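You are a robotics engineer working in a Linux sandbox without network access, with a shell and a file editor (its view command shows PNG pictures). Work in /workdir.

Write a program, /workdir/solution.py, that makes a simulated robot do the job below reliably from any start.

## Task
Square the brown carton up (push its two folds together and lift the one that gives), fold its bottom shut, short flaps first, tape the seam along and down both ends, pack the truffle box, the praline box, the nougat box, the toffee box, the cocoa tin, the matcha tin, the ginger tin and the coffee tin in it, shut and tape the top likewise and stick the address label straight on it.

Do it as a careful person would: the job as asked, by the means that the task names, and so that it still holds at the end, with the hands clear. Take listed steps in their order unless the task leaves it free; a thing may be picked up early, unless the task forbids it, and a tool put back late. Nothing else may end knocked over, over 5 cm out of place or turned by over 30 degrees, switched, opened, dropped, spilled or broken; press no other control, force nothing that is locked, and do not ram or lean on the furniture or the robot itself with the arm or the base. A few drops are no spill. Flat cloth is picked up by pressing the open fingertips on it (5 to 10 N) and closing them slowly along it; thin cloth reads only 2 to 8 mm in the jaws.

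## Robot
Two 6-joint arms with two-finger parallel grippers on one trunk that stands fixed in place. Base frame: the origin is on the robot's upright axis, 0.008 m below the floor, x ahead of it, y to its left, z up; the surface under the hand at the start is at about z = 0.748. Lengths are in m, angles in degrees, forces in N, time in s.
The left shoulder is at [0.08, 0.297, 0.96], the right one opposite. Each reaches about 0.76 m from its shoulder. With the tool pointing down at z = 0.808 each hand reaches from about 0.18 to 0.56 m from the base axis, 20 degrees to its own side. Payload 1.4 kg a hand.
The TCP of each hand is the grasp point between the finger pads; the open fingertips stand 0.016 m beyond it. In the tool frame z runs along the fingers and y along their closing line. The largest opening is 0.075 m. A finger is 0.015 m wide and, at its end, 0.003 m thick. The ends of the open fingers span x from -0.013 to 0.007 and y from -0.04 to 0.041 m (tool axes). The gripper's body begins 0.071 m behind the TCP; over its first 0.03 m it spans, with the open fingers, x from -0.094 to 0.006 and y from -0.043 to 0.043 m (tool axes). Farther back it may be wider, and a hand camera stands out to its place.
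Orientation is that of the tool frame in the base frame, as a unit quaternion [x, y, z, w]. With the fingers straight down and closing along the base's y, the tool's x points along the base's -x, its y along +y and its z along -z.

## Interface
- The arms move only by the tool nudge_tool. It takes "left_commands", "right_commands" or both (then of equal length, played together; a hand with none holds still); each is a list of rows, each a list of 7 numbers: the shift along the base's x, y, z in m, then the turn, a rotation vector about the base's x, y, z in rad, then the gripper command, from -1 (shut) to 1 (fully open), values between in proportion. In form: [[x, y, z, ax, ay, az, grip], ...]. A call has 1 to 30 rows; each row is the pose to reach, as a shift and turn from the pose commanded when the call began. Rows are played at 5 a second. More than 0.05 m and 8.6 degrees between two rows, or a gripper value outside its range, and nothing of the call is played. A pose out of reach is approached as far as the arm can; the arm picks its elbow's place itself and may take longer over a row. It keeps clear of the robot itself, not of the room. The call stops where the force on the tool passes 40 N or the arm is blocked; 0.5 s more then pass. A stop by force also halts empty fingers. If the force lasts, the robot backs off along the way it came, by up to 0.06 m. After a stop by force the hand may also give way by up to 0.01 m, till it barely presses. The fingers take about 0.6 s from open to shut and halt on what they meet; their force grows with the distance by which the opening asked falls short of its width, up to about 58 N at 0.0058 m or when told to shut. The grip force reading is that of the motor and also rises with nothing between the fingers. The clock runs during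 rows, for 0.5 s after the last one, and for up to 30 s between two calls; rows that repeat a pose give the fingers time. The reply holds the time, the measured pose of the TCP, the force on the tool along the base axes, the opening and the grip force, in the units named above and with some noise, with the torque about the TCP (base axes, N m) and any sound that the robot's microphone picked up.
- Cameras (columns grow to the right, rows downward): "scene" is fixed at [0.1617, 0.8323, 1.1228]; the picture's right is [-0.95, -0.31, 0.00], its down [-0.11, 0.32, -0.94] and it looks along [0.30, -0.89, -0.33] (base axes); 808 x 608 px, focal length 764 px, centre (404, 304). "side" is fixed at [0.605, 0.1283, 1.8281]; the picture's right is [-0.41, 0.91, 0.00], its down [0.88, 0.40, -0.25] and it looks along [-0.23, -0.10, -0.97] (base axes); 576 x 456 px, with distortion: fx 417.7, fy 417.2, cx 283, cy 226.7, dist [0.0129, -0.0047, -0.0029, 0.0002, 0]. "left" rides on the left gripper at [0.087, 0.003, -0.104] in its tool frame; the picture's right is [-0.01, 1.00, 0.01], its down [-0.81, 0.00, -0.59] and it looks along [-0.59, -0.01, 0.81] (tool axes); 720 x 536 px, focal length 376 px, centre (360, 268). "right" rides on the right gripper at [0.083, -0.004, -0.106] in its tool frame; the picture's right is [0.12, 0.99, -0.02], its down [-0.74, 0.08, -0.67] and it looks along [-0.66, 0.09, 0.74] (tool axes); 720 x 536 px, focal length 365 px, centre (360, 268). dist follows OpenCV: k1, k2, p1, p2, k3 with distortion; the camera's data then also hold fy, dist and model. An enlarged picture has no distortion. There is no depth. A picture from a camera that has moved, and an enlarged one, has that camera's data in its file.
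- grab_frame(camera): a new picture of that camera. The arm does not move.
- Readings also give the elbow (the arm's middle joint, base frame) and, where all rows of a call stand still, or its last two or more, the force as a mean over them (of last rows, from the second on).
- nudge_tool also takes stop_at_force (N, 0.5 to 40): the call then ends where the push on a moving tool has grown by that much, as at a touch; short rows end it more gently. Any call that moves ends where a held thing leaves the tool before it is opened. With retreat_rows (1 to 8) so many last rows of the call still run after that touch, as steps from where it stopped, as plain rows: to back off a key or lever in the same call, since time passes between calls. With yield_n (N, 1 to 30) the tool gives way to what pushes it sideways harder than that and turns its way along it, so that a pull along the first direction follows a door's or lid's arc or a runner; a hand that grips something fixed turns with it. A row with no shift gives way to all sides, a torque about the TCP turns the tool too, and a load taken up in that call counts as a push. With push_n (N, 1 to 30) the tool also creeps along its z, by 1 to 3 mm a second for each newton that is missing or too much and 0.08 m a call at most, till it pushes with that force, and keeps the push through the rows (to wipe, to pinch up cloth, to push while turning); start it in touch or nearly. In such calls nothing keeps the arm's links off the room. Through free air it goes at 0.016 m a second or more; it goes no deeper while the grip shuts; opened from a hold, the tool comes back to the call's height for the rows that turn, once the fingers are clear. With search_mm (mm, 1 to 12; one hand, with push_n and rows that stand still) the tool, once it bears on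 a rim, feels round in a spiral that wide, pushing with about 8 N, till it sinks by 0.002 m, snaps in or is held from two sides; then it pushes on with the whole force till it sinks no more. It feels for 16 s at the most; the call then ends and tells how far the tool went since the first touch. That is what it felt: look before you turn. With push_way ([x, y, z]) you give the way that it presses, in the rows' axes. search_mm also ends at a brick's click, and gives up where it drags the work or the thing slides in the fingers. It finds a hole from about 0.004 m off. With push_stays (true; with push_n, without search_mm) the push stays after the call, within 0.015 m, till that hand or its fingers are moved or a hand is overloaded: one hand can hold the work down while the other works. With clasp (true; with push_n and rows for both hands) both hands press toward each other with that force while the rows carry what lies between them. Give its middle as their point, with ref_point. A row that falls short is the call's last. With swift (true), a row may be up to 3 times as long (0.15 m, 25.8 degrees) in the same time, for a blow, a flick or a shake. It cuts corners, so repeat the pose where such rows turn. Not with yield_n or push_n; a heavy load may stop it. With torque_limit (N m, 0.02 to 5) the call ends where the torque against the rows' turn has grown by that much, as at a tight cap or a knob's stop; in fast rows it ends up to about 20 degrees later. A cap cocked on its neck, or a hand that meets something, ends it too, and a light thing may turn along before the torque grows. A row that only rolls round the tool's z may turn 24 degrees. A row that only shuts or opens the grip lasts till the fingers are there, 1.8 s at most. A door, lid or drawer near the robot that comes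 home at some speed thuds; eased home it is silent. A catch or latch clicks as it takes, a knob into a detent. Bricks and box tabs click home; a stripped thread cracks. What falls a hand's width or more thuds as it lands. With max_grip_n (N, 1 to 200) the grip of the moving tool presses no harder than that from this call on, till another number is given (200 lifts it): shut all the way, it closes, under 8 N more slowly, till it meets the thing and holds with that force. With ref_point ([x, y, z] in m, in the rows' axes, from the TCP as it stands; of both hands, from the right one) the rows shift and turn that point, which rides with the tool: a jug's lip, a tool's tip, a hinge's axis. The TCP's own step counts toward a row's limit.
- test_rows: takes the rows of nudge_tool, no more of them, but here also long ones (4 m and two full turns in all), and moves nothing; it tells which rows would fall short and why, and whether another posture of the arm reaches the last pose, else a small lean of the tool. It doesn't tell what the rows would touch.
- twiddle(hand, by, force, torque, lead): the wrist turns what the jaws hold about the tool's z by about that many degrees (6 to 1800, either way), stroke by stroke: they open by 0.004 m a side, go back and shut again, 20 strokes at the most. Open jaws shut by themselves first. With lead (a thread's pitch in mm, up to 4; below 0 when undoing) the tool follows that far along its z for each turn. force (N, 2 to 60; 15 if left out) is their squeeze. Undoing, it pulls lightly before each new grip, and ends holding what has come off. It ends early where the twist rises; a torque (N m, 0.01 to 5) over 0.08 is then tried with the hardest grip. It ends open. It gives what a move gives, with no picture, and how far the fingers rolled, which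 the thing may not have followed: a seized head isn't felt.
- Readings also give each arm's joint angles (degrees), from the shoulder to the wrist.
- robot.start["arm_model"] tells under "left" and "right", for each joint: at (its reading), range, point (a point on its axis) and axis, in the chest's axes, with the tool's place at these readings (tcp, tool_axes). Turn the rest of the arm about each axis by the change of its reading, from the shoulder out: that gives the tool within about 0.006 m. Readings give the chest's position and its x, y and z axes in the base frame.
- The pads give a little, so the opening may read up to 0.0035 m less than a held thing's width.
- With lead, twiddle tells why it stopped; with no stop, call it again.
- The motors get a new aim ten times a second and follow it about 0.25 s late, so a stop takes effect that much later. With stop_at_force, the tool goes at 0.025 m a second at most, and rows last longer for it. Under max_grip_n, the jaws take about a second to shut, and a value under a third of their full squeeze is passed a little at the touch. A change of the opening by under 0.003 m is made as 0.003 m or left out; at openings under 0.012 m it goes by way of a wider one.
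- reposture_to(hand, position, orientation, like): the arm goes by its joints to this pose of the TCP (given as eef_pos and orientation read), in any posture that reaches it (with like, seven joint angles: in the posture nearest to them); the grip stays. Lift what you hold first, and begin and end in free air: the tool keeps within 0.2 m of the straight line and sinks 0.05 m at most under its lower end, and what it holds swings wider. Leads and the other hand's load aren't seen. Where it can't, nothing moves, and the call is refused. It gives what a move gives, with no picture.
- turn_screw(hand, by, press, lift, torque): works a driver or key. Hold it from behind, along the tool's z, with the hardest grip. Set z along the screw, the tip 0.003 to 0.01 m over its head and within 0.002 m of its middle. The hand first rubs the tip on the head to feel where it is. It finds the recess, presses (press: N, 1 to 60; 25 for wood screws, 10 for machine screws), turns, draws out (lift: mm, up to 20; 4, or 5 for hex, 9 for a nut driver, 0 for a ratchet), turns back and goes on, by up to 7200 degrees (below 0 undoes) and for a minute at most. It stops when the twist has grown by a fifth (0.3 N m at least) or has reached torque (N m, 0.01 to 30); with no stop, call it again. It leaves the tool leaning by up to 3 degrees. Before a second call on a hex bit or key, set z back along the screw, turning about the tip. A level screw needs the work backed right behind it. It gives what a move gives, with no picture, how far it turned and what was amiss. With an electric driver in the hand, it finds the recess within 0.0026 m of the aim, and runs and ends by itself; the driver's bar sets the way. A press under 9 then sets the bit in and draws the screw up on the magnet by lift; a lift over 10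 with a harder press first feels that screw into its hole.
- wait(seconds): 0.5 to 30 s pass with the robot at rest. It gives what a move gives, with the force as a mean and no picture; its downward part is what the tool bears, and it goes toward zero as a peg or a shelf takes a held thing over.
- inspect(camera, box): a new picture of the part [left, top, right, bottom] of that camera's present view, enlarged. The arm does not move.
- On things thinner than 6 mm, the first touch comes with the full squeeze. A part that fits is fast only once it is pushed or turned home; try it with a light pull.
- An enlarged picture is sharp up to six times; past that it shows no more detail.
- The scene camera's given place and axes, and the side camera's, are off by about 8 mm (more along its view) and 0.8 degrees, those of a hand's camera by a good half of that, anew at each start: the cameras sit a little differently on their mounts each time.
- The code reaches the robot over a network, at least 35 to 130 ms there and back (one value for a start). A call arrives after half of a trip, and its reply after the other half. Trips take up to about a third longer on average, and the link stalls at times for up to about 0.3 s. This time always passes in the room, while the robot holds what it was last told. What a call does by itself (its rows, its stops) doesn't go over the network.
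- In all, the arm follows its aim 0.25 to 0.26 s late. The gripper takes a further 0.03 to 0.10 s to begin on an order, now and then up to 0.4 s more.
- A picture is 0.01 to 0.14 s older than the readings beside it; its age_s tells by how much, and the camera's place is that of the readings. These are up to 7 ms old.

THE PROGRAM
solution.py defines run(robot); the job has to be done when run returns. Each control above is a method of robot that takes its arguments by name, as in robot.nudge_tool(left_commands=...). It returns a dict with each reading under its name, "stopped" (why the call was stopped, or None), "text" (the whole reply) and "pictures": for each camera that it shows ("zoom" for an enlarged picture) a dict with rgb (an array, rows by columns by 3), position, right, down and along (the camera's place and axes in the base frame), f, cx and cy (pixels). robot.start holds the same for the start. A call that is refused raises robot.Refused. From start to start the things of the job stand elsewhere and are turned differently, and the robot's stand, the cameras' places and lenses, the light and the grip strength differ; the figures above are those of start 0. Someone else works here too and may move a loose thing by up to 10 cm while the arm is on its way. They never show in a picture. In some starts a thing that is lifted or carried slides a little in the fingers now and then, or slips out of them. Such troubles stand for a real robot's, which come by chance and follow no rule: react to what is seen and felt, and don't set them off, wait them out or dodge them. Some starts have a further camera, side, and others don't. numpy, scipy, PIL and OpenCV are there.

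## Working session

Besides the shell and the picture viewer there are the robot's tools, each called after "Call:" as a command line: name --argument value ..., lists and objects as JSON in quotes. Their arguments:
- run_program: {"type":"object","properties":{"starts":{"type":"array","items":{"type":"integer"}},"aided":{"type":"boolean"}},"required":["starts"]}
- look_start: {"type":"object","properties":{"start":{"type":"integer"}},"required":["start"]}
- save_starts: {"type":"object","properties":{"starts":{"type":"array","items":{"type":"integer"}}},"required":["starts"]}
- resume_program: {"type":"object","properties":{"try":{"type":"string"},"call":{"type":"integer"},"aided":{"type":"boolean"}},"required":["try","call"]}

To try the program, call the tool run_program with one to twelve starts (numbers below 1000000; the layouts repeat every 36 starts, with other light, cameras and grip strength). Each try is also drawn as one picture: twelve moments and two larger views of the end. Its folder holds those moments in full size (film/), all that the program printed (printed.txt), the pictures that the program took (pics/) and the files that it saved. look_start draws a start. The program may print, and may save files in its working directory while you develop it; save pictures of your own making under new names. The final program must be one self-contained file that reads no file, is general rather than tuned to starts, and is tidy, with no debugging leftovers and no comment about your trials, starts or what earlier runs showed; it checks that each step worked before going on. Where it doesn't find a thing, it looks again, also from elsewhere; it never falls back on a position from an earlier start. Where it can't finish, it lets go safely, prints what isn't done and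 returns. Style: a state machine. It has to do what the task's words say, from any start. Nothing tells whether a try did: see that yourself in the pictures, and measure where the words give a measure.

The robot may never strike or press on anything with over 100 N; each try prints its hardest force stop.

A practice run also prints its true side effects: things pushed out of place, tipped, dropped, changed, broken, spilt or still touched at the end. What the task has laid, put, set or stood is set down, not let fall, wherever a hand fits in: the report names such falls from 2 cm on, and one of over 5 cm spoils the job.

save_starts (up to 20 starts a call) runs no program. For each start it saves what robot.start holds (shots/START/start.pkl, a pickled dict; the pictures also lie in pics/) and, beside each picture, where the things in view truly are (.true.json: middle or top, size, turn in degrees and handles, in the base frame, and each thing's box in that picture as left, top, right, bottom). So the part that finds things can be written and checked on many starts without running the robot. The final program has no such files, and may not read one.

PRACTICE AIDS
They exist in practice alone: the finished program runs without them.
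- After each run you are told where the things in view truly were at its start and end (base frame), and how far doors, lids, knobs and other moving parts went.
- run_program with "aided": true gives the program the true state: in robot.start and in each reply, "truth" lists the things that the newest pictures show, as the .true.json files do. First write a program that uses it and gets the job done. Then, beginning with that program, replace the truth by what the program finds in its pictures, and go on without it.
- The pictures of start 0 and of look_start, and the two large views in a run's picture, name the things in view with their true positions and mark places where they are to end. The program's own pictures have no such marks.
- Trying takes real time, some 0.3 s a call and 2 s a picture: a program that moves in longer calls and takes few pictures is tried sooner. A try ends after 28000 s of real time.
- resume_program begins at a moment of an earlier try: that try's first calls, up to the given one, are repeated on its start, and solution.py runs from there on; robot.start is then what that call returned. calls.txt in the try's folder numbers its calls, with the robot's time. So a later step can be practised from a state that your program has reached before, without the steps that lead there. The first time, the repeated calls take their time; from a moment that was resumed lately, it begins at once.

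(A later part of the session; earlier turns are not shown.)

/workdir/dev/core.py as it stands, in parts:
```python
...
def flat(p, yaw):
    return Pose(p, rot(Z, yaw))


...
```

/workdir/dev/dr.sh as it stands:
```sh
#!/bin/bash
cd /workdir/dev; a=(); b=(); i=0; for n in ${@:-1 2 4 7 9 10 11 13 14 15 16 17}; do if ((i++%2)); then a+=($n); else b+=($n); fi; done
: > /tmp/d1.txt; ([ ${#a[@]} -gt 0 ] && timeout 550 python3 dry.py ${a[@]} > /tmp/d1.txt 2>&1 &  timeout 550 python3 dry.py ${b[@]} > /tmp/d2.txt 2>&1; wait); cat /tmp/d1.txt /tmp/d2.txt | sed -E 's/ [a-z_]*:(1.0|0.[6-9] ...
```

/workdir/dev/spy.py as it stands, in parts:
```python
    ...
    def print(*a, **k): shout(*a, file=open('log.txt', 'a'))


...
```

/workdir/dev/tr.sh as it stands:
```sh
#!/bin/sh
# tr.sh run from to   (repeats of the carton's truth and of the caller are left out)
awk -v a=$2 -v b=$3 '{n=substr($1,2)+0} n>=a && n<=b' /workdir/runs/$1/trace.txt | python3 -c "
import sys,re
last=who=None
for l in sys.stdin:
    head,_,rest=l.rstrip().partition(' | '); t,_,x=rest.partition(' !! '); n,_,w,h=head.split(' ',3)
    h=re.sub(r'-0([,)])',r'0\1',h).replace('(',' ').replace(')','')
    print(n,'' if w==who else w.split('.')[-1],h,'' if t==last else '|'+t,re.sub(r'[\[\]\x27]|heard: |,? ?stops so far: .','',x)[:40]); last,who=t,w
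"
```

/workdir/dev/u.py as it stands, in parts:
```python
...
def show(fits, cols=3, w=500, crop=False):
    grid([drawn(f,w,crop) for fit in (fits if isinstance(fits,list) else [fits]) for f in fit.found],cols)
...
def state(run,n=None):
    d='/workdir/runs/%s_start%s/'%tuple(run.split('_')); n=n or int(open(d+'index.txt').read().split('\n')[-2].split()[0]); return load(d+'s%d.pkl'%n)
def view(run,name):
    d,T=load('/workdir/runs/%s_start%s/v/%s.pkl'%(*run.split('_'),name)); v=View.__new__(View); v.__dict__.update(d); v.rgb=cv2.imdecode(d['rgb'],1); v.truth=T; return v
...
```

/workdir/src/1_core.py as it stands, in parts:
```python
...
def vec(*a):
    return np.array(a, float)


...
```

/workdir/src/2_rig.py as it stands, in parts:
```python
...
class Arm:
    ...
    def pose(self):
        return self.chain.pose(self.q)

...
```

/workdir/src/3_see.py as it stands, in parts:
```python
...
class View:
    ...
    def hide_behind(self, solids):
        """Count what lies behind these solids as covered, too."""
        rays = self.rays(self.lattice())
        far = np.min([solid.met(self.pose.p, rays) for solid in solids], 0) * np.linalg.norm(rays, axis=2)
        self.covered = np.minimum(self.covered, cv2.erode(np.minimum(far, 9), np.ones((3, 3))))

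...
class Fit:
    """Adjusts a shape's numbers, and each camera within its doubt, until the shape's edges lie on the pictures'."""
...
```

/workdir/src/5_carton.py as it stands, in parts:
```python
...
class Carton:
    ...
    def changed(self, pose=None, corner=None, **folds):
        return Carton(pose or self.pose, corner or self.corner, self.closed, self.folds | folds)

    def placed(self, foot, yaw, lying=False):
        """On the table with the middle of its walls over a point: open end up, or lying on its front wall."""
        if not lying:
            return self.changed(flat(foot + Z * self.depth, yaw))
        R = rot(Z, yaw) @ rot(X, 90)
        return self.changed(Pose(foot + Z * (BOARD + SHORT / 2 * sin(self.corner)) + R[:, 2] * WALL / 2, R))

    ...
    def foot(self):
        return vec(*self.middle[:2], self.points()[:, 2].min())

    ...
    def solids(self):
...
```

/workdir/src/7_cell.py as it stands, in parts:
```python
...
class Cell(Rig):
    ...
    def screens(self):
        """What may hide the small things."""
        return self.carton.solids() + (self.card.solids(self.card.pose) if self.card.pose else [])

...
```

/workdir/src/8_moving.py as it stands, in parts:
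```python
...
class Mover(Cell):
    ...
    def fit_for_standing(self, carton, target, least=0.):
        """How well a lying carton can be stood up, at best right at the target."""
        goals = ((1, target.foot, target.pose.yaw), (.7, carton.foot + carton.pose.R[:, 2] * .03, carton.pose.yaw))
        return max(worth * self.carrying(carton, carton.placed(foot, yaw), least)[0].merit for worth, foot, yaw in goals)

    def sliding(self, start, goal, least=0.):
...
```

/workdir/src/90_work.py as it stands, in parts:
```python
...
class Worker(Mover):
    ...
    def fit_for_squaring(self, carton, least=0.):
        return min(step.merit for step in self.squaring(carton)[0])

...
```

```bash
cd /workdir; dev/tr.sh 139_start923 1296 1355 | cut -c1-150; grep -h "slip (" runs/139_start923/log.txt | tr '\n' ' '; echo; for s in 59 815 851 900 901 902 904 913 929 933; do grep -h "slip (" runs/139_start$s/log.txt | tr '\n' ' '; echo; done; cat > /tmp/a.py <<'E'
from u import *
import os
print(sorted(f for f in os.listdir('/workdir/runs/139_start59/v') if 1100<int(f[:-5])<1135))
job=state('139_59')
fits=[]
for name in ('1107r','1125r'):
    try: v=view('139_59',name)
    except Exception as e: print(e); continue
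    v.hide_behind(job.screens()); g=job.feeder.pose
    fit = Fit(lambda x: job.feeder.solids(flat(x[:3], x[3])), [*g.p, g.yaw], (.01, .01, .0015, 4), [v], step=6); print(name,fit.share,fit.count,fit.x, g.p,g.yaw); fits.append(fit)
show(fits,2,600)
E
dev/q < /tmp/a.py
```

```text
#1296 grasp r 181,-773,13 e -1,-2,2 F 0,-1,1 w45 |T(505,-83,53) y-41 t90 c89 f92/88/43/46? 
#1297 settle r 180,-772,9 e -1,0,-1 F 0,-1,1 w45  
#1298 jaws r 180,-771,8 e -1,0,-3 F -1,2,0 w22  
#1300 back_off r 182,-768,56 e -5,1,-8 F -3,5,-5 w22  
#1302 travel r 693,-216,234 e -2,0,7 F -2,0,-4 w22  
#1304 travel l 456,-38,190 e 2,1,2 F -3,3,-1 w75  
#1305 settle l 456,-42,188 e 2,-3,1 F 1,-1,1 w75  
#1306  l 454,-40,184 e 0,0,-3 F 1,-2,1 w75  
#1307  l 453,-40,184 e -1,0,-3 F -4,4,-2 w75  
#1310 shut_flaps l 440,-28,97 e -9,5,-10 F 1,-1,12 w49 |T(505,-83,53) y-41 t90 c89 f92/90/90/90? 
#1313 float_roller r 612,-172,47 e 1,1,0 F 4,0,-3 w22 l 440,-28,97 e -9,5,-10 F 1,0,12 w49  
#1314 press_roller r 606,-167,47 e -1,2,0 F 7,-4,-4 w22 l 440,-28,98 e -8,4,-10 F -4,4,11 w49   rip
#1315  r 606,-169,56 e -2,0,-6 F 4,-3,-5 w22 l 441,-28,98 e -8,4,-10 F -3,2,11 w49  
#1316  r 605,-168,78 e -2,1,-1 F -2,-3,-7 w22 l 441,-28,98 e -8,4,-10 F -2,1,10 w49  
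#1317  r 602,-161,108 e -6,8,12 F 3,-3,-1 w22 l 441,-28,98 e -8,4,-9 F -2,2,10 w50   snap, rip
#1318 float_roller r 588,-154,119 e 0,-2,-4 F 4,0,-3 w22 l 439,-28,97 e -9,5,-10 F -1,0,10 w50  
#1319  r 588,-153,122 e 0,-1,-2 F 2,0,-4 w22  
#1320 press_roller r 586,-156,112 e -2,-4,-8 F -8,0,-2 w22 l 439,-28,97 e -9,5,-10 F 0,0,11 w50 |T(505,-83,53) y-41 t90 c89 f92/91/90/90? 
#1321  r 558,-128,112 e 4,-4,-7 F 3,0,2 w22 l 439,-28,97 e -9,5,-10 F 0,1,10 w50  
#1322 back_off l 448,-32,134 e 0,1,-3 F 3,-2,-1 w50 |T(505,-83,53) y-41 t90 c89 f92/90/90/90? 
#1323 travel l 527,-19,135 e 3,-3,4 F 1,-1,1 w0  
#1324 settle l 523,-15,130 e -1,0,-1 F 0,-1,1 w0  
#1325 dab l 507,-9,91 e -10,4,-17 F 1,-2,15 w0  
#1326 press_roller r 504,-85,112 e -5,-1,-8 F 0,-2,2 w22 l 507,-9,91 e -10,4,-17 F 1,-1,16 w0   snap
#1327  r 469,-52,112 e -2,0,-8 F 2,1,1 w22 l 507,-9,91 e -10,4,-17 F 1,-2,15 w0  
#1328  r 446,-32,111 e -2,0,-8 F 0,0,1 w22 l 507,-9,91 e -10,4,-17 F 1,-2,15 w0  
#1329  r 432,-17,111 e -1,2,-8 F 1,1,2 w22 l 507,-9,91 e -10,4,-17 F 1,-1,14 w0  
#1330 roll_tape l 510,-9,95 e -7,4,-13 F -2,-1,6 w0  
#1331 float_roller r 409,4,115 e 3,1,-2 F -1,-2,-4 w22 l 510,-9,95 e -8,4,-13 F -1,0,8 w0   rip
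#1332  r 407,6,116 e 1,3,0 F 0,0,-4 w22  
#1333  r 407,8,99 e 1,5,4 F 0,1,-4 w22 l 510,-9,95 e -8,4,-13 F -1,1,8 w0  
#1334  r 406,3,94 e 0,0,-1 F 0,0,-4 w22  
#1335 roll_tape l 507,-8,91 e -10,5,-17 F 4,-3,14 w0  
#1336 press_roller r 409,-10,95 e -1,-10,0 F -5,6,-5 w22 l 506,-9,91 e -11,4,-17 F 2,-3,15 w0  
#1337  r 411,-7,81 e 1,-7,3 F -4,3,-3 w22 l 506,-9,91 e -11,4,-17 F 3,-4,16 w0  
#1338  r 413,-4,63 e 4,-4,1 F -4,4,-3 w22 l 506,-9,91 e -11,4,-17 F 3,-2,14 w0   rip
#1339  r 415,-3,47 e 5,-3,1 F -2,6,-4 w22 l 506,-9,91 e -11,4,-17 F 1,-3,16 w0   rip, snap, rip
#1340 press_roller r 415,-2,44 e 5,-2,-3 F -2,8,-5 w22 l 506,-9,91 e -11,4,-17 F 2,-1,15 w0  
#1341  r 414,-3,46 e 4,-3,0 F -5,3,-4 w22 l 507,-9,91 e -10,4,-17 F 3,-3,15 w0 |T(506,-82,53) y-40 t90 c89 f92/90/90/90? 
#1342  r 417,-14,49 e 7,-14,2 F -7,6,-5 w22 l 507,-9,89 e -10,4,-19 F 5,-3,14 w0 |T(507,-81,53) y-36 t90 c89 f92/90/90/90?  snap
#1343 cut_tape r 387,22,48 e 0,3,2 F -1,-1,-5 w22 l 510,-9,91 e -8,4,-17 F 2,-1,16 w0  
#1344 back_off l 515,-11,129 e -2,2,-9 F -2,1,-1 w0 |T(507,-81,53) y-36 t90 c89 f92/88/48/53? 
#1345 travel l 258,491,240 e 4,-3,1 F 2,0,0 w0  
#1346 back_off r 387,19,124 e 0,0,-2 F 0,-4,-6 w22  
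#1348 travel r 182,-772,58 e 2,-1,2 F -5,9,-4 w22 |T(480,-163,53) y47 t90 c89 f53/88/92/48? 
#1349 lower_gun r 182,-772,59 e 2,-1,3 F -1,2,-5 w22  
#1350  r 183,-774,42 e 2,-2,6 F 1,-1,-4 w22  
#1351  r 181,-773,22 e 0,-2,4 F 0,0,-5 w22  
#1352 put_down r 183,-769,8 e 2,2,-3 F -1,0,0 w22  
#1353 release r 181,-768,7 e 0,3,-4 F 0,0,0 w45  
#1354 back_off r 181,-769,74 e 0,3,-7 F 0,-1,-1 w45  
#1355 travel l 423,96,251 e 3,-1,3 F 1,0,1 w75 r 407,-229,266 e 2,-1,-2 F 4,0,2 w75 |T(480,-163,53) y47 t90 c89 f92/88/52/52? 
  #458 slip (-0,-0,2)   #462 slip (-0,0,19)   #499 slip (-1,-0,-1)   #503 slip (-0,-1,18)   #540 slip (-1,-0,0)   #544 slip (-0,-1,15)   #579 slip (-1,0,21)   #583 slip (-1,-1,21)   #1269 slip (-1,-0,2)   #1274 slip (0,-1,18)   #1299 slip (-3,0,27)   #1303 slip (-2,-0,20) 
  #403 slip (-0,-1,15)   #407 slip (-0,-1,15)   #1029 slip (-1,-1,20)   #1033 slip (-1,-1,18) 
  #438 slip (-1,0,15)   #442 slip (-1,-1,18)   #1170 slip (-2,0,17)   #1174 slip (-2,-0,22)   #1244 slip (-1,0,20)   #1248 slip (-0,-1,20)   #1311 slip (-2,0,22)   #1315 slip (-2,-0,21) 
  #406 slip (-1,1,22)   #410 slip (-1,0,22)   #1134 slip (-1,1,21)   #1138 slip (-1,-0,20) 
  #328 slip (0,1,-4)   #332 slip (2,0,1)   #882 slip (1,0,-3)   #886 slip (2,0,-3) 
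  #302 slip (3,0,7)   #306 slip (3,-1,4)   #849 slip (2,0,6)   #853 slip (5,-0,0) 
  #388 slip (1,0,7)   #392 slip (1,0,5)   #924 slip (1,0,-7)   #928 slip (2,0,8)   #954 slip (2,0,6)   #958 slip (2,-0,2) 
  #382 slip (1,0,-1)   #386 slip (1,0,1)   #891 slip (1,-0,-1)   #895 slip (1,-1,4) 
  #420 slip (2,0,17)   #424 slip (4,-0,7)   #474 slip (2,0,13)   #478 slip (2,0,14)   #1033 slip (1,0,0)   #1037 slip (2,-0,10) 
  #362 slip (0,-1,9)   #366 slip (0,-1,8)   #1006 slip (2,-1,10)   #1010 slip (2,-0,7) 
  #317 slip (-0,-1,-2)   #321 slip (1,-0,3)   #880 slip (1,1,-1)   #884 slip (1,-1,-0) 
['1103l.pkl', '1104r.pkl', '1105s.pkl', '1107r.pkl', '1109r.pkl', '1110s.pkl', '1112r.pkl', '1117l.pkl', '1118r.pkl', '1119s.pkl', '1121l.pkl', '1122r.pkl', '1123s.pkl', '1125r.pkl', '1127r.pkl', '1128s.pkl', '1130r.pkl']
1107r 0.2926182950299884 55.3048577606678 [  0.022  -0.594   0.744 -38.17 ] [ 0.022 -0.595  0.744] -37.67085520209586
1125r 0.30157166955963016 56.997045546770096 [  0.022  -0.594   0.744 -38.194] [ 0.022 -0.595  0.744] -37.67085520209586
```

View /tmp/g.png

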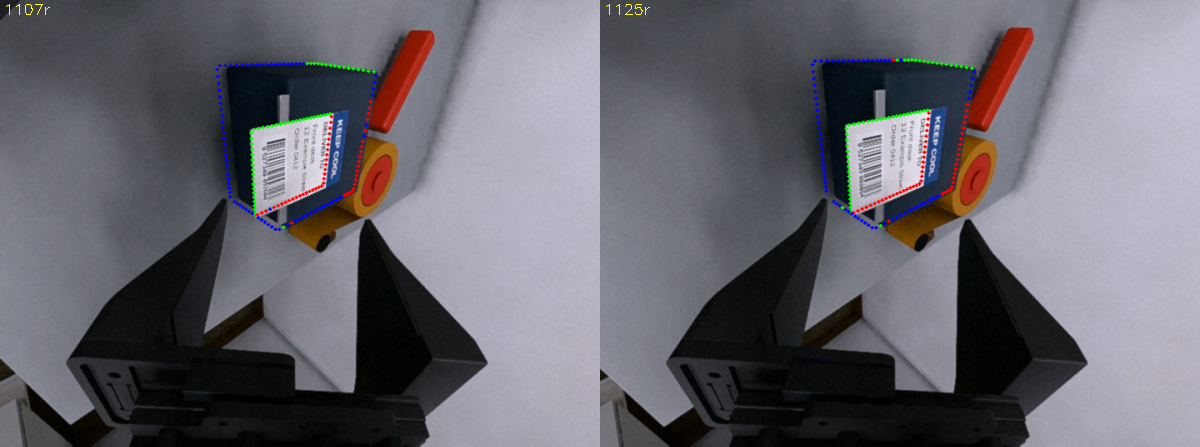

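```bash
cd /workdir; sed -n '/    def travel/,/    def back_off/p' src/2_rig.py; sed -n '/    def route/,$p' src/1_core.py | head -60; grep -n "def confirm(" -A14 dev/spy.py | cut -c1-200; cat > /tmp/a.py <<'E'
from u import *
job=state('139_635',367); c=job.carton; print(c.foot,c.pose.yaw,c.corner, job.fit_for_squaring(c))
for corner in (46,50,54,58,62,70):
    k=c.changed(None,corner).placed(c.foot,c.pose.yaw,True); g=k.placed(vec(.43,-.1,c.foot[2]),-85,True)
    print(corner,[round(s.merit,2) for s in job.sliding(k,g)],round(job.fit_for_standing(g,job.place),2),round(job.fit_for_squaring(k),2))
E
dev/q < /tmp/a.py; grep -h -A1 "^= square -> square" runs/13[89]*/log.txt | grep -o "LY c[0-9]*" | sort | uniq -c | tr '\n' ' '; cat /tmp/bg/*.txt | cut -c1-100
```

```text
    def travel(self, goals, blocks, opening=None, margin=.02, shunned=()):
        """Bring the hands to poses by a free way: together where that is clear, else one after the other."""
        ends, openings = {}, opening if isinstance(opening, dict) else dict.fromkeys(goals, opening)
        for arm, pose in goals.items():
            ends[arm], reach = arm.solve(pose)
            if reach < 0:
                raise Trouble(f'the {arm.name} hand does not reach {np.round(pose.p, 3)}')
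        rows = None
        if len(goals) == 2:
            spaces = {arm: self.space(arm, blocks, openings.get(arm), False) for arm in goals}
            ways = {arm: spaces[arm].route(arm.q, q, margin, shunned) for arm, q in ends.items()}
            if all(ways.values()):
                rows = {arm: joint_rows(spaces[arm], way) for arm, way in ways.items()}
                n = max(map(len, rows.values()))
                rows = {arm: np.array(r + r[-1:] * (n - len(r))) for arm, r in rows.items()}
                gaps = gap_between(*(arm.balls(r) for arm, r in rows.items()))
                if gaps.min() < min(.03, gaps[0] - .002, gaps[-1] - .002):
                    rows = None
        if rows:
            return self.follow(rows, openings)
        waiting = list(goals)
        while waiting:
            for arm in waiting:
                space = self.space(arm, blocks, openings.get(arm))
                apart = gap_between(arm.balls(ends[arm]), space.other)[0] > (0 if waiting[1:] else -.035)
                way = space.route(arm.q, ends[arm], margin, shunned) if apart else None
                if way:
                    break
            else:
                raise Trouble(f'no free way for the {arm.name} hand')
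            self.follow({arm: joint_rows(space, way)}, openings)
            waiting.remove(arm)

    def follow(self, rows, openings):
        for arm in rows:
            arm.relax()
        pause = 2 * any(openings.get(arm) is not None and openings[arm] < arm.width - .015 for arm in rows)
        stopped = self.play({arm: [Aim(arm.chain.pose(q), opening=openings.get(arm)) for q in [r[0]] * pause + list(r)] for arm, r in rows.items()})
        ends = {arm: arm.chain.pose(r[-1]) for arm, r in rows.items()}
        if stopped and (stopped != 'out of reach' or any(norm(arm.pose.p - end.p) > .015 for arm, end in ends.items())):
            raise Trouble(f'an arm was stopped on its way: {stopped}')
        for arm, end in ends.items():
            arm.aim = Aim(end)


def joint_rows(space, way):
    """Rows along joint way points, slow at the ends, at corners and where there is little room."""
    parts = [np.linspace(a, b, int(np.abs(b - a).max() / .03) + 2)[1:] for a, b in zip(way, way[1:])]
    Q = np.vstack([way[0], *parts])
    poses, pace = [space.chain.pose(q) for q in Q], np.interp(space.gaps(Q), (.01, .03), (.35, 1))
    lengths = [max(norm(u.p - v.p) / .04, angle(u.R, v.R) / 8, np.abs(a - b).max() / .15) + 1e-6 for u, v, a, b in zip(poses, poses[1:], Q, Q[1:])]
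    pace[np.cumsum([0, *map(len, parts)])] = .3
    far = np.cumsum([0, *lengths])
    pace = (pace + .4 * np.abs(far - far[:, None])).min(1)
    times = np.cumsum([0, *(lengths / pace[1:])])
    return list(np.transpose([np.interp(np.linspace(0, times[-1], int(times[-1]) + 2)[1:], times, joint) for joint in Q.T]))
    def route(self, q0, q1, margin=.02, shunned=()):
        """Joint way points from q0 to q1, round the shunned blocks if that can be. Near its ends the way may be as tight as they are."""
        ends, spaces = np.array([q0, q1]), [self] + ([Space(self.chain, self.hand, shunned)] if shunned else [])
        tights = [np.minimum(space.gaps(ends) - .001, margin) for space in spaces]

        def free(a, b):
            Q = np.linspace(a, b, int(np.abs(b - a).max() / .025) + 2)
            wider = np.maximum(np.abs(Q[:, None] - ends).max(2) - .03, 0) * .03
            return all((space.gaps(Q) >= np.minimum((tight + wider).min(1), margin)).all() for space, tight in zip(spaces, tights))

        if free(q0, q1):
            return [q0, q1]
        rng = np.random.default_rng(0)
        low = np.maximum(self.chain.limits[:, 0] + .1, ends.min(0) - .8)
        high = np.minimum(self.chain.limits[:, 1] - .1, ends.max(0) + .8)
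        low[2] = max(low[2], .5)
        trees = [[(q0, None)], [(q1, None)]]
        for i in range(500 if shunned else 2000):
            tree, other = trees[i % 2], trees[1 - i % 2]
            aim = rng.uniform(low, high)
            near = min(tree, key=lambda node: norm(node[0] - aim))
            new = near[0] + (aim - near[0]) * min(1, rng.uniform(.15, .7) / norm(aim - near[0]))
            if not free(near[0], new):
                continue
            tree.append((new, near))
            meet = min(other, key=lambda node: norm(node[0] - new))
            if free(new, meet[0]):
                halves = [[], []]
                for half, node in ((halves[i % 2], tree[-1]), (halves[1 - i % 2], meet)):
                    while node:
                        half.append(node[0])
                        node = node[1]
                return shortened(halves[0][::-1] + halves[1], free, rng)
        return self.route(q0, q1, margin if shunned else margin / 2) if margin > .008 else None


def shortened(way, free, rng):
    for _ in range(60):
        if len(way) < 3:
            break
        i, j = sorted(rng.choice(len(way) - 1, 2, replace=False))
        a, b = (way[k] + (way[k + 1] - way[k]) * rng.uniform() for k in (i, j))
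        if free(way[i], way[j + 1]):
            way = way[:i + 1] + way[j + 1:]
        elif free(a, b):
            way = way[:i + 1] + [a, b] + way[j + 1:]
    return way
120:    def confirm(s, thing, arm):
121-        try: return super().confirm(thing, arm)
122-        finally: s.compare(thing, .004)
123-
124-    def fit_carton(s, views, guess, *a, **k):
125-        r = super().fit_carton(views, guess, *a, **k)
126-        open('fits.pkl', 'ab').write(dumps(([v.name for v in views], guess, s.table.z, s.G, s.truth, s.state)))
127-        s.fitted = max(getattr(s, 'fitted', (0, 0, 0)), (s.n, *r[:2]), key=lambda k: k[:2])
128-        return r
129-
130-    def seen(s, tag):
131-        _, share, c = s.fitted
132-        print('  #%d %s %.2f %s y%.0f %s c%.0f f%s | %s' % (s.n, tag, share, mm(c.middle - Z * s.table.z), c.pose.yaw, 'LY' if c.lying else 'UP', c.corner,
133-                                                          '/'.join('%.0f' % f for f in c.folds.values()), s.carton_truth()))
134-
[ 0.339 -0.059  0.744] -88.7825673779819 49.836965423851936 1.0
46 [0.86, -1.0] 0.27 1.0
50 [0.86, -1.0] 0.2 1.0
54 [0.86, -1.0] 0.13 1.0
58 [0.81, -1.0] 0.37 1.0
62 [0.8, 0.07] 0.32 1.0
70 [0.75, 0.13] 0.41 1.0
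     12 LY c2       1 LY c4       1 LY c59       1 LY c60       2 LY c61       2 LY c62       3 LY c63       6 LY c64       3 LY c65       2 LY c67       1 LY c74       1 LY c78 100 ok cpu 31 sim 1608 survey:1.0 GUN1(0.52,-0.56,28) prepare:0.9/9s square:0.4 C(0.42,-0.13,-46) st
101 ok cpu 28 sim 1648 survey:1.0 g g g g GUN1(0.38,-0.65,28) prepare:0.9/6s square:0.7 C(0.43,-0.13
102 ok cpu 30 sim 1701 survey:1.0 g g g g g g GUN1(0.51,-0.60,-108) prepare:0.9/9s square:1.0 S(0.46
103 ok cpu 59 sim 1708 survey:1.0 g g GUN1(0.38,-0.59,20) prepare:0.9/6s square:0.7 C(0.43,-0.13,-46
104 ok cpu 38 sim 1787 survey:1.0 g g g g g GUN1(0.51,-0.54,36) prepare:0.8/11s square:0.3 S(0.40,0.
105 ok cpu 35 sim 1637 survey:1.0 g g g GUN1(0.48,-0.54,36) prepare:0.9/9s square:0.4 S(0.46,0.05,-7
5 ok cpu 33 sim 1657 survey:1.0 g g g GUN1(0.56,-0.51,36) prepare:0.9/10s square:0.9 S(0.46,0.02,-80
6 ok cpu 27 sim 1623 survey:1.0 g g GUN1(0.47,-0.62,28) prepare:0.7/6s square:1.0 C(0.43,-0.13,-46) 
7 ok cpu 32 sim 1677 survey:1.0 g g g g GUN1(0.34,-0.71,20) prepare:0.9/9s square:1.0 S(0.46,-0.04,-
8 ok cpu 33 sim 1677 survey:1.0 g g g GUN1(0.49,-0.61,28) prepare:0.9/8s square:1.0 S(0.46,-0.01,-88
9 ok cpu 33 sim 1671 survey:1.0 g g g TOW(65,0) D GUN1(0.32,-0.70,20) prepare:0.9/11s square:1.0 C(0
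10 ok cpu 41 sim 1898 survey:1.0 g g g g GUN1(0.44,-0.65,20) PARKgin(635,-14)(335,-630) prepare:0.7/
11 ok cpu 31 sim 1660 survey:1.0 g g g g g GUN1(0.48,-0.46,44) prepare:0.4/13s square:0.4 C(0.45,-0.
```

```bash
cd /workdir && grep -h FAIL /tmp/bg/*.txt; wc -l /tmp/bg/*.txt; ps aux | grep -c "dry\|dr.sh"; wc -l src/*.py; grep -n "def confirm" -A42 src/7_cell.py | head -120
```

```text
   6 /tmp/bg/a.txt
   7 /tmp/bg/b.txt
  13 total
3
   315 src/1_core.py
   289 src/2_rig.py
   311 src/3_see.py
   197 src/4_things.py
    89 src/5_carton.py
   383 src/6_plans.py
   290 src/7_cell.py
   439 src/8_moving.py
   531 src/90_work.py
   326 src/91_job.py
  3170 total
190:    def confirm(self, thing, arm):
191-        """Measure a thing from the hand that is about to take it. Returns how it lies against where it was thought to."""
192-        thought = thing.pose
193-        check(self.relocate(thing, arm, thought), f'the {thing.name} was not where it had been')
194-        check(norm(thing.pose.p - thought.p) < .015 and angle(thing.pose.R, thought.R) < 12, f'the {thing.name} has shifted')
195-        return thing.pose @ thought.inv()
196-
197-    def fit_carton(self, views, guess, handicap=0.):
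198-        """How well the pictures bear out a carton near a guess (over 1 where they do), that carton and the cameras' places."""
199-        def carton(x):
200-            return guess.changed(None, x[4], **dict(zip(guess.folds, x[5:]))).placed(x[:3], x[3], guess.lying)
201-
202-        fit = Fit(lambda x: carton(x).solids(), [*guess.middle[:2], self.table.z, guess.pose.yaw, guess.corner, *guess.folds.values()],
203-                  [.02, .02, .002, 8, .01 if guess.closed else 12, 6, 6, 6, 6], views, (36, 24, 16, 10, 6, 4, 3))
204-        return fit.overlap(BROWN, self.table) + .4 * fit.share - handicap, carton(fit.x), fit.cameras
205-
206-    def seek_carton(self, views, carton):
207-        """Guesses of such a carton anywhere on the table, standing or lying."""
208-        rigid, guesses = carton.closed or min(carton.folds.values()) > 45, []
209-        for lying, corner in ((False, 90), (True, 90))[:1 + carton.closed] if rigid else ((False, 80), (True, 75), (True, 35), (True, 3)):
210-            model = carton.changed(None, corner).placed(vec(0, 0, 0), 0, lying)
211-            high = model.points().max(0)
212-            brown, outline = votes(views, BROWN, self.table.z + high[2] * .6), oblong(-1, 1, -1, 1) * high[:2]
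213-            probes, allowed = [(brown, filled(outline * .85), 1), (brown, border(outline * 1.2), -.5)], self.in_sight(views, high[2] * .6)
214-            for yaws in np.arange(-180, 0, 6).reshape(5 if corner > 45 else 3, -1):
215-                place, yaw, _ = seek(probes, yaws, allowed)
216-                guesses.append(model.placed(place + Z * self.table.z, carton.pose.yaw + wrap(yaw - carton.pose.yaw, 180), lying))
217-        return guesses
218-
219-    def best_carton(self, views, guesses):
220-        """The best fit from these guesses. While none is good, the carton is tried turned, and sought elsewhere."""
221-        def best(cartons, *fits, handicap=0.):
222-            return max([*fits, *(self.fit_carton(views, carton, handicap) for carton in cartons)], key=lambda fit: fit[0])
223-
224-        def turned(carton):
225-            return [carton.placed(carton.foot, carton.pose.yaw + turn, carton.lying) for turn in (0, -25, 25, -50, 50)]
226-
227-        def elsewhere():
228-            return [carton for kind in {guess.closed: guess for guess in guesses[::-1]}.values() for carton in self.seek_carton(views, kind)]
229-
230-        fit = best(guesses)
231-        for more in (lambda: turned(guesses[0]), elsewhere, lambda: turned(fit[1])):
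232-            if fit[0] < 1.13:
--
262:    def confirm_carton(self, hand=None, within=.016):
263-        """With the hands where they are, make sure that the carton has stayed in its place. Returns it as one of them sees it.
264-
265-        A difference that comes again after a new measurement lies with the cameras, so more is allowed then.
266-        """
267-        views = {arm: self.look(arm) for arm in (*self.arms, None) if not arm or arm.held is not self.gun}
268-        quality, carton, cameras = self.fit_carton(list(views.values()), self.carton)
269-        if quality < .95 - .07 * self.doubts or np.abs(carton.points() - self.carton.points())[:, :2].max() > within + .006 * self.doubts:
270-            self.doubts += 1
271-            raise Trouble('the carton has shifted')
272-        self.doubts, carton = 0, carton.changed(views[hand].pose @ cameras[views[hand]].inv() @ carton.pose)
273-        return carton.placed(vec(*carton.foot[:2], self.table.z), carton.pose.yaw, carton.lying)
274-
275-    def move(self, arm, pose, opening=None, swept=None):
276-        """Bring one hand to a pose. The other one makes way if it is idle. The gun may sag, so it passes the feeder high up."""
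277-        other, goals = self.other(arm), {arm: pose}
278-        swept = swept or arm.balls(arm.solve(pose)[0], arm.hand(opening))
279-        if not other.busy and gap_between(swept, other.balls())[0] < .02:
280-            goals[other] = raised(other, other.side * 35)
281-        sag = [Block(block.pose + Z * .08, block.half) for block in self.feeder.blocks()] if arm.held is self.gun else []
282-        self.travel(goals, self.blocks(), {arm: opening}, shunned=sag)
283-
284-    def approach(self, *steps, opening=None):
285-        """Bring hands to where their steps begin."""
286-        if len(steps) == 1:
287-            self.move(steps[0].arm, steps[0].aims[0].pose, opening, steps[0].swept)
288-        else:
289-            self.travel({step.arm: step.aims[0].pose for step in steps}, self.blocks(), opening)
290-        self.settle(*(step.arm for step in steps))
```

```bash
cd /workdir && cat src/91_job.py
```

```text
# ---------------------------------------------------------------- the job

class Job(Worker):
    """The state machine. Each state does one step, or finds it done, and names the next state."""
    STEPS = ('squaring the carton', 'folding its bottom', 'taping its bottom', 'packing the goods', 'folding its top',
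             'taping its top', 'sticking the label on')
    WAY_OUT = {'give_up': 'clear_hands', 'return_gun': 'clear_hands', 'clear_hands': None}

    def __init__(self, robot):
        super().__init__(robot)
        self.state, self.done, self.visits, self.failures = 'survey', 0, Counter(), Counter()
        self.resume, self.given_up, self.creased, self.jams, self.near_enough = None, False, {}, 0, {}

    @property
    def stage(self):
        """What visits and failures are counted by."""
        return self.state, self.done, sum(good.packed for good in self.goods)

    def care(self, usual):
        """1 for the usual number of visits to a state, and less as it has to make do."""
        return np.interp(self.visits[self.stage], (usual, usual + 6), (1, .1))

    def observe(self):
        carton, self.likely = self.see_carton(*self.likely), []
        return carton

    @property
    def place(self):
        """Where the carton is to stand for the step at hand."""
        return self.places[np.clip(self.done - 2, 0, 2)]

    @property
    def beyond(self):
        """A little past that place if the carton is near it, since it trails the hands on a short way."""
        carton, place = self.carton, self.place
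        shift, turn = (place.foot - carton.foot) * (1, 1, 0), wrap(place.pose.yaw - carton.pose.yaw, 180)
        near = abs(turn) < 15 and not carton.lying
        return carton.placed(place.foot + near * np.clip(shift, -.003, .003), place.pose.yaw + near * np.clip(turn, -2, 2))

    def fitness(self, care):
        """What the carton's place is judged by before it is folded: at first by the taping too."""
        return self.fit_for_shutting if care > .6 else self.fit_for_folding

    def set_right(self, fitness, care):
        """Bring the carton back to its place if it has strayed too far: by a long flap while one stands. Tells whether it had."""
        if fitness(self.carton) > .35 * care * fitness(self.place):
            return False
        if min(self.carton.folds[side] for side in SIDES) < 20:
            self.carry_toward(self.beyond, care)
        else:
            self.slide(self.beyond)
        self.observe()
        return True

    def survey(self):
        """Find everything. If the left hand saw the carton from one side only, the goods serve to adjust it, too."""
        views, swing = self.calibrate()
        missing = self.find_all(views)
        goods = [good for good in self.goods if good not in missing]
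        if swing < 25 and goods:
            views += self.tour(self.left, np.mean([good.pose.p for good in goods], 0) + Z * Good.HEIGHT, (.22, .3, .38), 8)
            self.adjust(views, self.carton, goods)
            missing = self.find_all(views)
        for thing in missing:
            arm = self.left if isinstance(thing, Good) else self.right
            self.search(thing, arm, self.carton.foot + self.table.pose.R @ (.05, arm.side * .33, 0))
        return 'prepare'

    def prepare(self):
        """While the carton lies flat, put the gun and the goods out of the way of the work."""
        self.places = [self.work_place(Carton(closed=closed), packing) for closed, packing in ((False, False), (True, True), (True, False))]
        zone = self.course()
        self.reserved = np.vstack([zone, zone_of(*self.places, wider=.06)])
        if self.make_room(zone, needed=False):
            return 'prepare'
        if not self.gun_turned:
            self.turn_gun(zone)
        for good in self.goods:
            if good in self.in_the_way(zone):
                self.park_good(good, zone)
        return 'square'

    def square(self):
        carton = self.observe()
        if not carton.lying or carton.corner > 45:
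            return 'stand'
        place = self.squaring_place(self.care(2))
        if place is carton:
            self.open_up(1.25 + .15 * min(self.failures[self.stage], 2))
        else:
            self.slide(place)
        return 'square'

    def stand(self):
        """Bring the carton upright and square to where it can be shut."""
        carton, care = self.carton, self.care(4)
        if carton.lying and carton.corner < 45:
            return 'square'
        square = not carton.lying and abs(carton.corner - 90) < 10 - 4 * care
        if square and self.fitness(care)(carton) > .5 * care * self.fitness(care)(self.place):
            self.done, self.creased, self.jams = max(self.done, 1), {}, 0
            return 'fold'
        if carton.lying or carton.closed or not self.true_up(self.place):
            self.carry_toward(self.beyond, care)
        self.observe()
        return 'stand'

    def proud_flap(self):
        """The short flap that may be in the long ones' way: one that could not be squeezed home, after jams each in turn."""
        ends = sorted(ENDS, key=lambda side: -self.creased.get(side, 0))
        doubtful = self.jams or self.creased.get(ends[0], 0) > PROUD
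        return ends[self.jams // 2 % 2] if doubtful and self.failures[self.stage] < 3 else None

    def fold(self):
        carton = self.carton
        if carton.lying:
            return 'stand'
        if self.set_right(self.fitness(self.care(9)), self.care(9)):
            return 'fold'
        standing = [side for side, fold in carton.folds.items() if fold < (45 if side in ENDS else 36)]
        fresh = [side for side in ENDS if side not in self.creased and max(carton.folds[long] for long in SIDES) < 10]
        if standing and standing[0] in ENDS:
            self.bend(standing[0])
        elif fresh:
            self.creased[fresh[0]] = self.crease(fresh[0], .012 if carton.closed or self.jams else .017)
        elif not standing:
            self.done = 5 if carton.closed else 2
            return 'tape'
        else:
            return self.fold_long(*standing)
        self.observe()
        return 'fold'

    def fold_long(self, side, second=None):
        """If a long flap of the empty carton jams, the short ones are first squeezed once more."""
        self.bend(side, second and self.proud_flap())
        if self.observe().folds[side] < 36:
            self.creased, self.jams = self.creased if self.carton.closed or self.jams else {}, self.jams + 1
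        return 'fold'

    def tape(self):
        if self.set_right(self.fit_for_taping, self.care(1)):
            return 'tape'
        self.make_room(zone_of(taping_plan().best(self.right, self.carton.pose, self.fixed())))
        if self.gun_step(self.gun.pose, True).merit <= 0:
            self.turn_gun()
        self.take_gun(True)
        self.roll_tape(.01 + .002 * min(self.failures[self.stage], 5))
        self.lay_gun(self.gun.pose)
        return 'check_tape'

    def check_tape(self):
        carton = self.observe()
        if min(carton.folds[side] for side in SIDES) < 78:
            return 'fold'
        if self.bare_spots():
            print('The tape is missing in places.')
            if self.visits[self.stage] < 3 + self.failures[('tape', *self.stage[1:])]:
                return 'tape'
        self.done = 6 if carton.closed else 3
        return 'label' if carton.closed else 'gather'

    def gather(self):
        """Fetch the far goods while the carton is not in the arm's way."""
        zone = zone_of(self.place, wider=.02)
        good = next((good for good in self.by_distance(self.waiting()) if self.remoteness(good.pose.p) > max(
            self.near_enough.get(good, .52), self.remoteness_aside(good, zone) + .04)), None)
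        if not good or self.visits[self.stage] > 18 or self.failures[self.stage] > 3:
            self.review_goods()
            return 'turn_over'
        before = good.pose.p
        self.shift_good(good, zone)
        self.near_enough[good] = .61 if norm(good.pose.p - before) > .008 else np.inf
        return 'gather'

    def turn_over(self):
        if self.observe().closed:
            return 'set_up'
        self.tip_over(self.place)
        return 'turn_over'

    def set_up(self):
        """Bring the carton, open end up, to where it can be packed."""
        care = self.care(3)
        if not self.carton.lying and self.fit_for_packing(self.carton) > .65 * care * self.fit_for_packing(self.place):
            return 'pack'
        self.carry_toward(self.place, care)
        self.observe()
        return 'set_up'

    def pack(self):
        outside = [good for good in self.goods if not good.packed]
        if not outside:
            self.observe()
            self.done = 4
            return 'stand'
        place = PLACES[-len(outside)]
        goods = self.by_distance(good for good in outside if isinstance(good, place[0]))
        merits = {tilt: self.packing(self.carton, place, tilt).merit for tilt in tilts(place)}
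        if max(merits.values()) <= 0:
            return 'set_up'
        for beside in PLACES[:-len(outside)] if self.blocked[place] else ():
            if beside[:2] == (Box, place[1]):
                aims = self.enter(beside, max(merits, key=merits.get), 0)
                self.thread(aims[:4])
                self.shove(aims)
        choices = [(merit, (good, tilt)) for tilt, merit in merits.items() if merit > .6 * max(merits.values())
                   for good in goods if not good.lying]
        choice = pick_best(choices, lambda choice, least: self.picking(self.left, *choice, OFF_MIDDLE, least=max(least, .3)).merit)
        if choice:
            self.stow(choice[0], place, choice[1])
        else:
            self.shift_good(goods[0])
        return 'pack'

    def label(self):
        merit, *how = self.labelling(self.observe())
        if merit < (.72 if self.visits[self.stage] < 3 else .1) and not self.right.held:
            goal = self.sliding_goal(self.carton, lambda goal, least: self.labelling(goal, least / .6)[0] * .6, 2)
            if self.labelling(goal)[0] > merit * 1.2:
                self.slide(goal)
                return 'label'
        check(how, 'the hands cannot bring the label to the carton')
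        self.stick_label(*how)
        carton, label = self.observe(), Label('label')
        check(label.refine(self.views, carton.pose @ how[3]), 'the label is not on the carton')
        if abs(wrap(label.pose.yaw - carton.pose.yaw, 180)) > 8:
            print('The label is stuck on askew.')
        self.done = 7
        return 'return_gun'

    @property
    def gun_is_back(self):
        home = self.gun_home
        return not home or not self.right.held and norm(self.gun.pose.p - home.p) < .04 and angle(self.gun.pose.R, home.R) < 23

    def return_gun(self):
        if self.gun_is_back:
            return 'clear_hands'
        (pose, merit), now, way = self.home_for_gun(self.carton), self.gun.pose, (self.gun_home.p - self.gun.pose.p) * .92
        if not self.right.held and angle(now.R, self.gun_home.R) < 20 and self.towing(now, way).merit > .2:
            self.tow_gun(way)
        elif not self.right.held and self.gun_step(now, False).merit <= 0:
            self.turn_gun()
        elif merit > .3 * self.care(2):
            if not self.right.held:
                self.take_gun(False)
            self.lay_gun(pose)
            self.confirm(self.gun, self.right)
        else:
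            self.slide(self.sliding_goal(self.observe(), lambda goal, _: self.home_for_gun(goal)[1] * 1.5))
            self.observe()
        return 'return_gun'

    def clear_hands(self):
        self.travel({arm: raised(arm, arm.side * 30) for arm in self.arms if not arm.held}, self.blocks(), Arm.FULL)
        return None

    def draw_back(self):
        """After a trouble: take all force off, let go of what is not carried, and raise the hands."""
        for arm in self.arms:
            arm.relax()
            arm.aim, arm.busy = Aim(arm.pose), False
        self.go({arm: arm.aim.exerting(opening=None if arm.held else min(arm.width + .02, Arm.FULL)) for arm in self.arms}, hold=5)
        for arm in self.arms:
            if arm.held and arm.width < arm.held.WIDTHS[0]:
                arm.held.upset = True
                self.release(arm, arm.width + .02)
            start, other = arm.aim.pose, self.other(arm).balls()
            least = min(gap_between(arm.balls(), other)[0] - .005, -.005)
            way = list(takewhile(lambda pose: arm.reach(pose) > 0 and gap_between(arm.balls(arm.solve(pose)[0]), other)[0] > least, (
                start.back(.02 * (not arm.held)) + Z * z for z in np.linspace(0, max(TABLE_ABOUT + .22 - start.p[2], .05), 9))))
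            if way:
                self.go({arm: way}, speed=.07)
        return 'take_stock' if self.table and not self.given_up else self.resume

    def unload(self):
        for arm in self.arms:
            if isinstance(arm.held, Good):
                self.set_good_aside(arm)

    def take_stock(self):
        self.unload()
        self.observe()
        if self.right.held is self.gun:
            self.lay_gun(self.gun.pose)
        elif self.gun.upset and self.gun.pose and not self.right.held:
            self.search(self.gun, self.right, self.gun.pose.p)
            self.gun.upset = False
        self.review_goods()
        return self.resume

    def give_up(self):
        """Put down whatever the hands hold."""
        self.unload()
        if self.right.held is self.gun:
            self.lay_gun(self.gun.pose)
        return 'return_gun' if self.table else None

    def step(self):
        """Do one state. One that fails is taken up again; one that keeps failing leads to the way out."""
        state, stage = self.state, self.stage
        self.visits[stage] += 1
        try:
            check(self.visits[stage] < 30, 'there is no headway')
            self.state = getattr(self, state)()
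        except Exception as trouble:
            print(f'{state}: {trouble}')
            self.failures[stage] += 1
            if state not in ('draw_back', 'take_stock'):
                self.resume = 'check_tape' if state == 'tape' else state
            if self.failures[stage] > 8:
                self.resume, self.given_up = self.resume and self.WAY_OUT.get(self.resume, 'give_up'), True
            self.state = self.resume if state == 'draw_back' else 'draw_back'

    def run(self):
        while self.state:
            self.step()
        left = self.STEPS[self.done:] + ('putting the tape gun back',) * (not self.gun_is_back)
        print('Not done: ' + ', '.join(left) + '.' if left else 'The carton is packed, taped and labelled.')


def run(robot):
    Job(robot).run()
```

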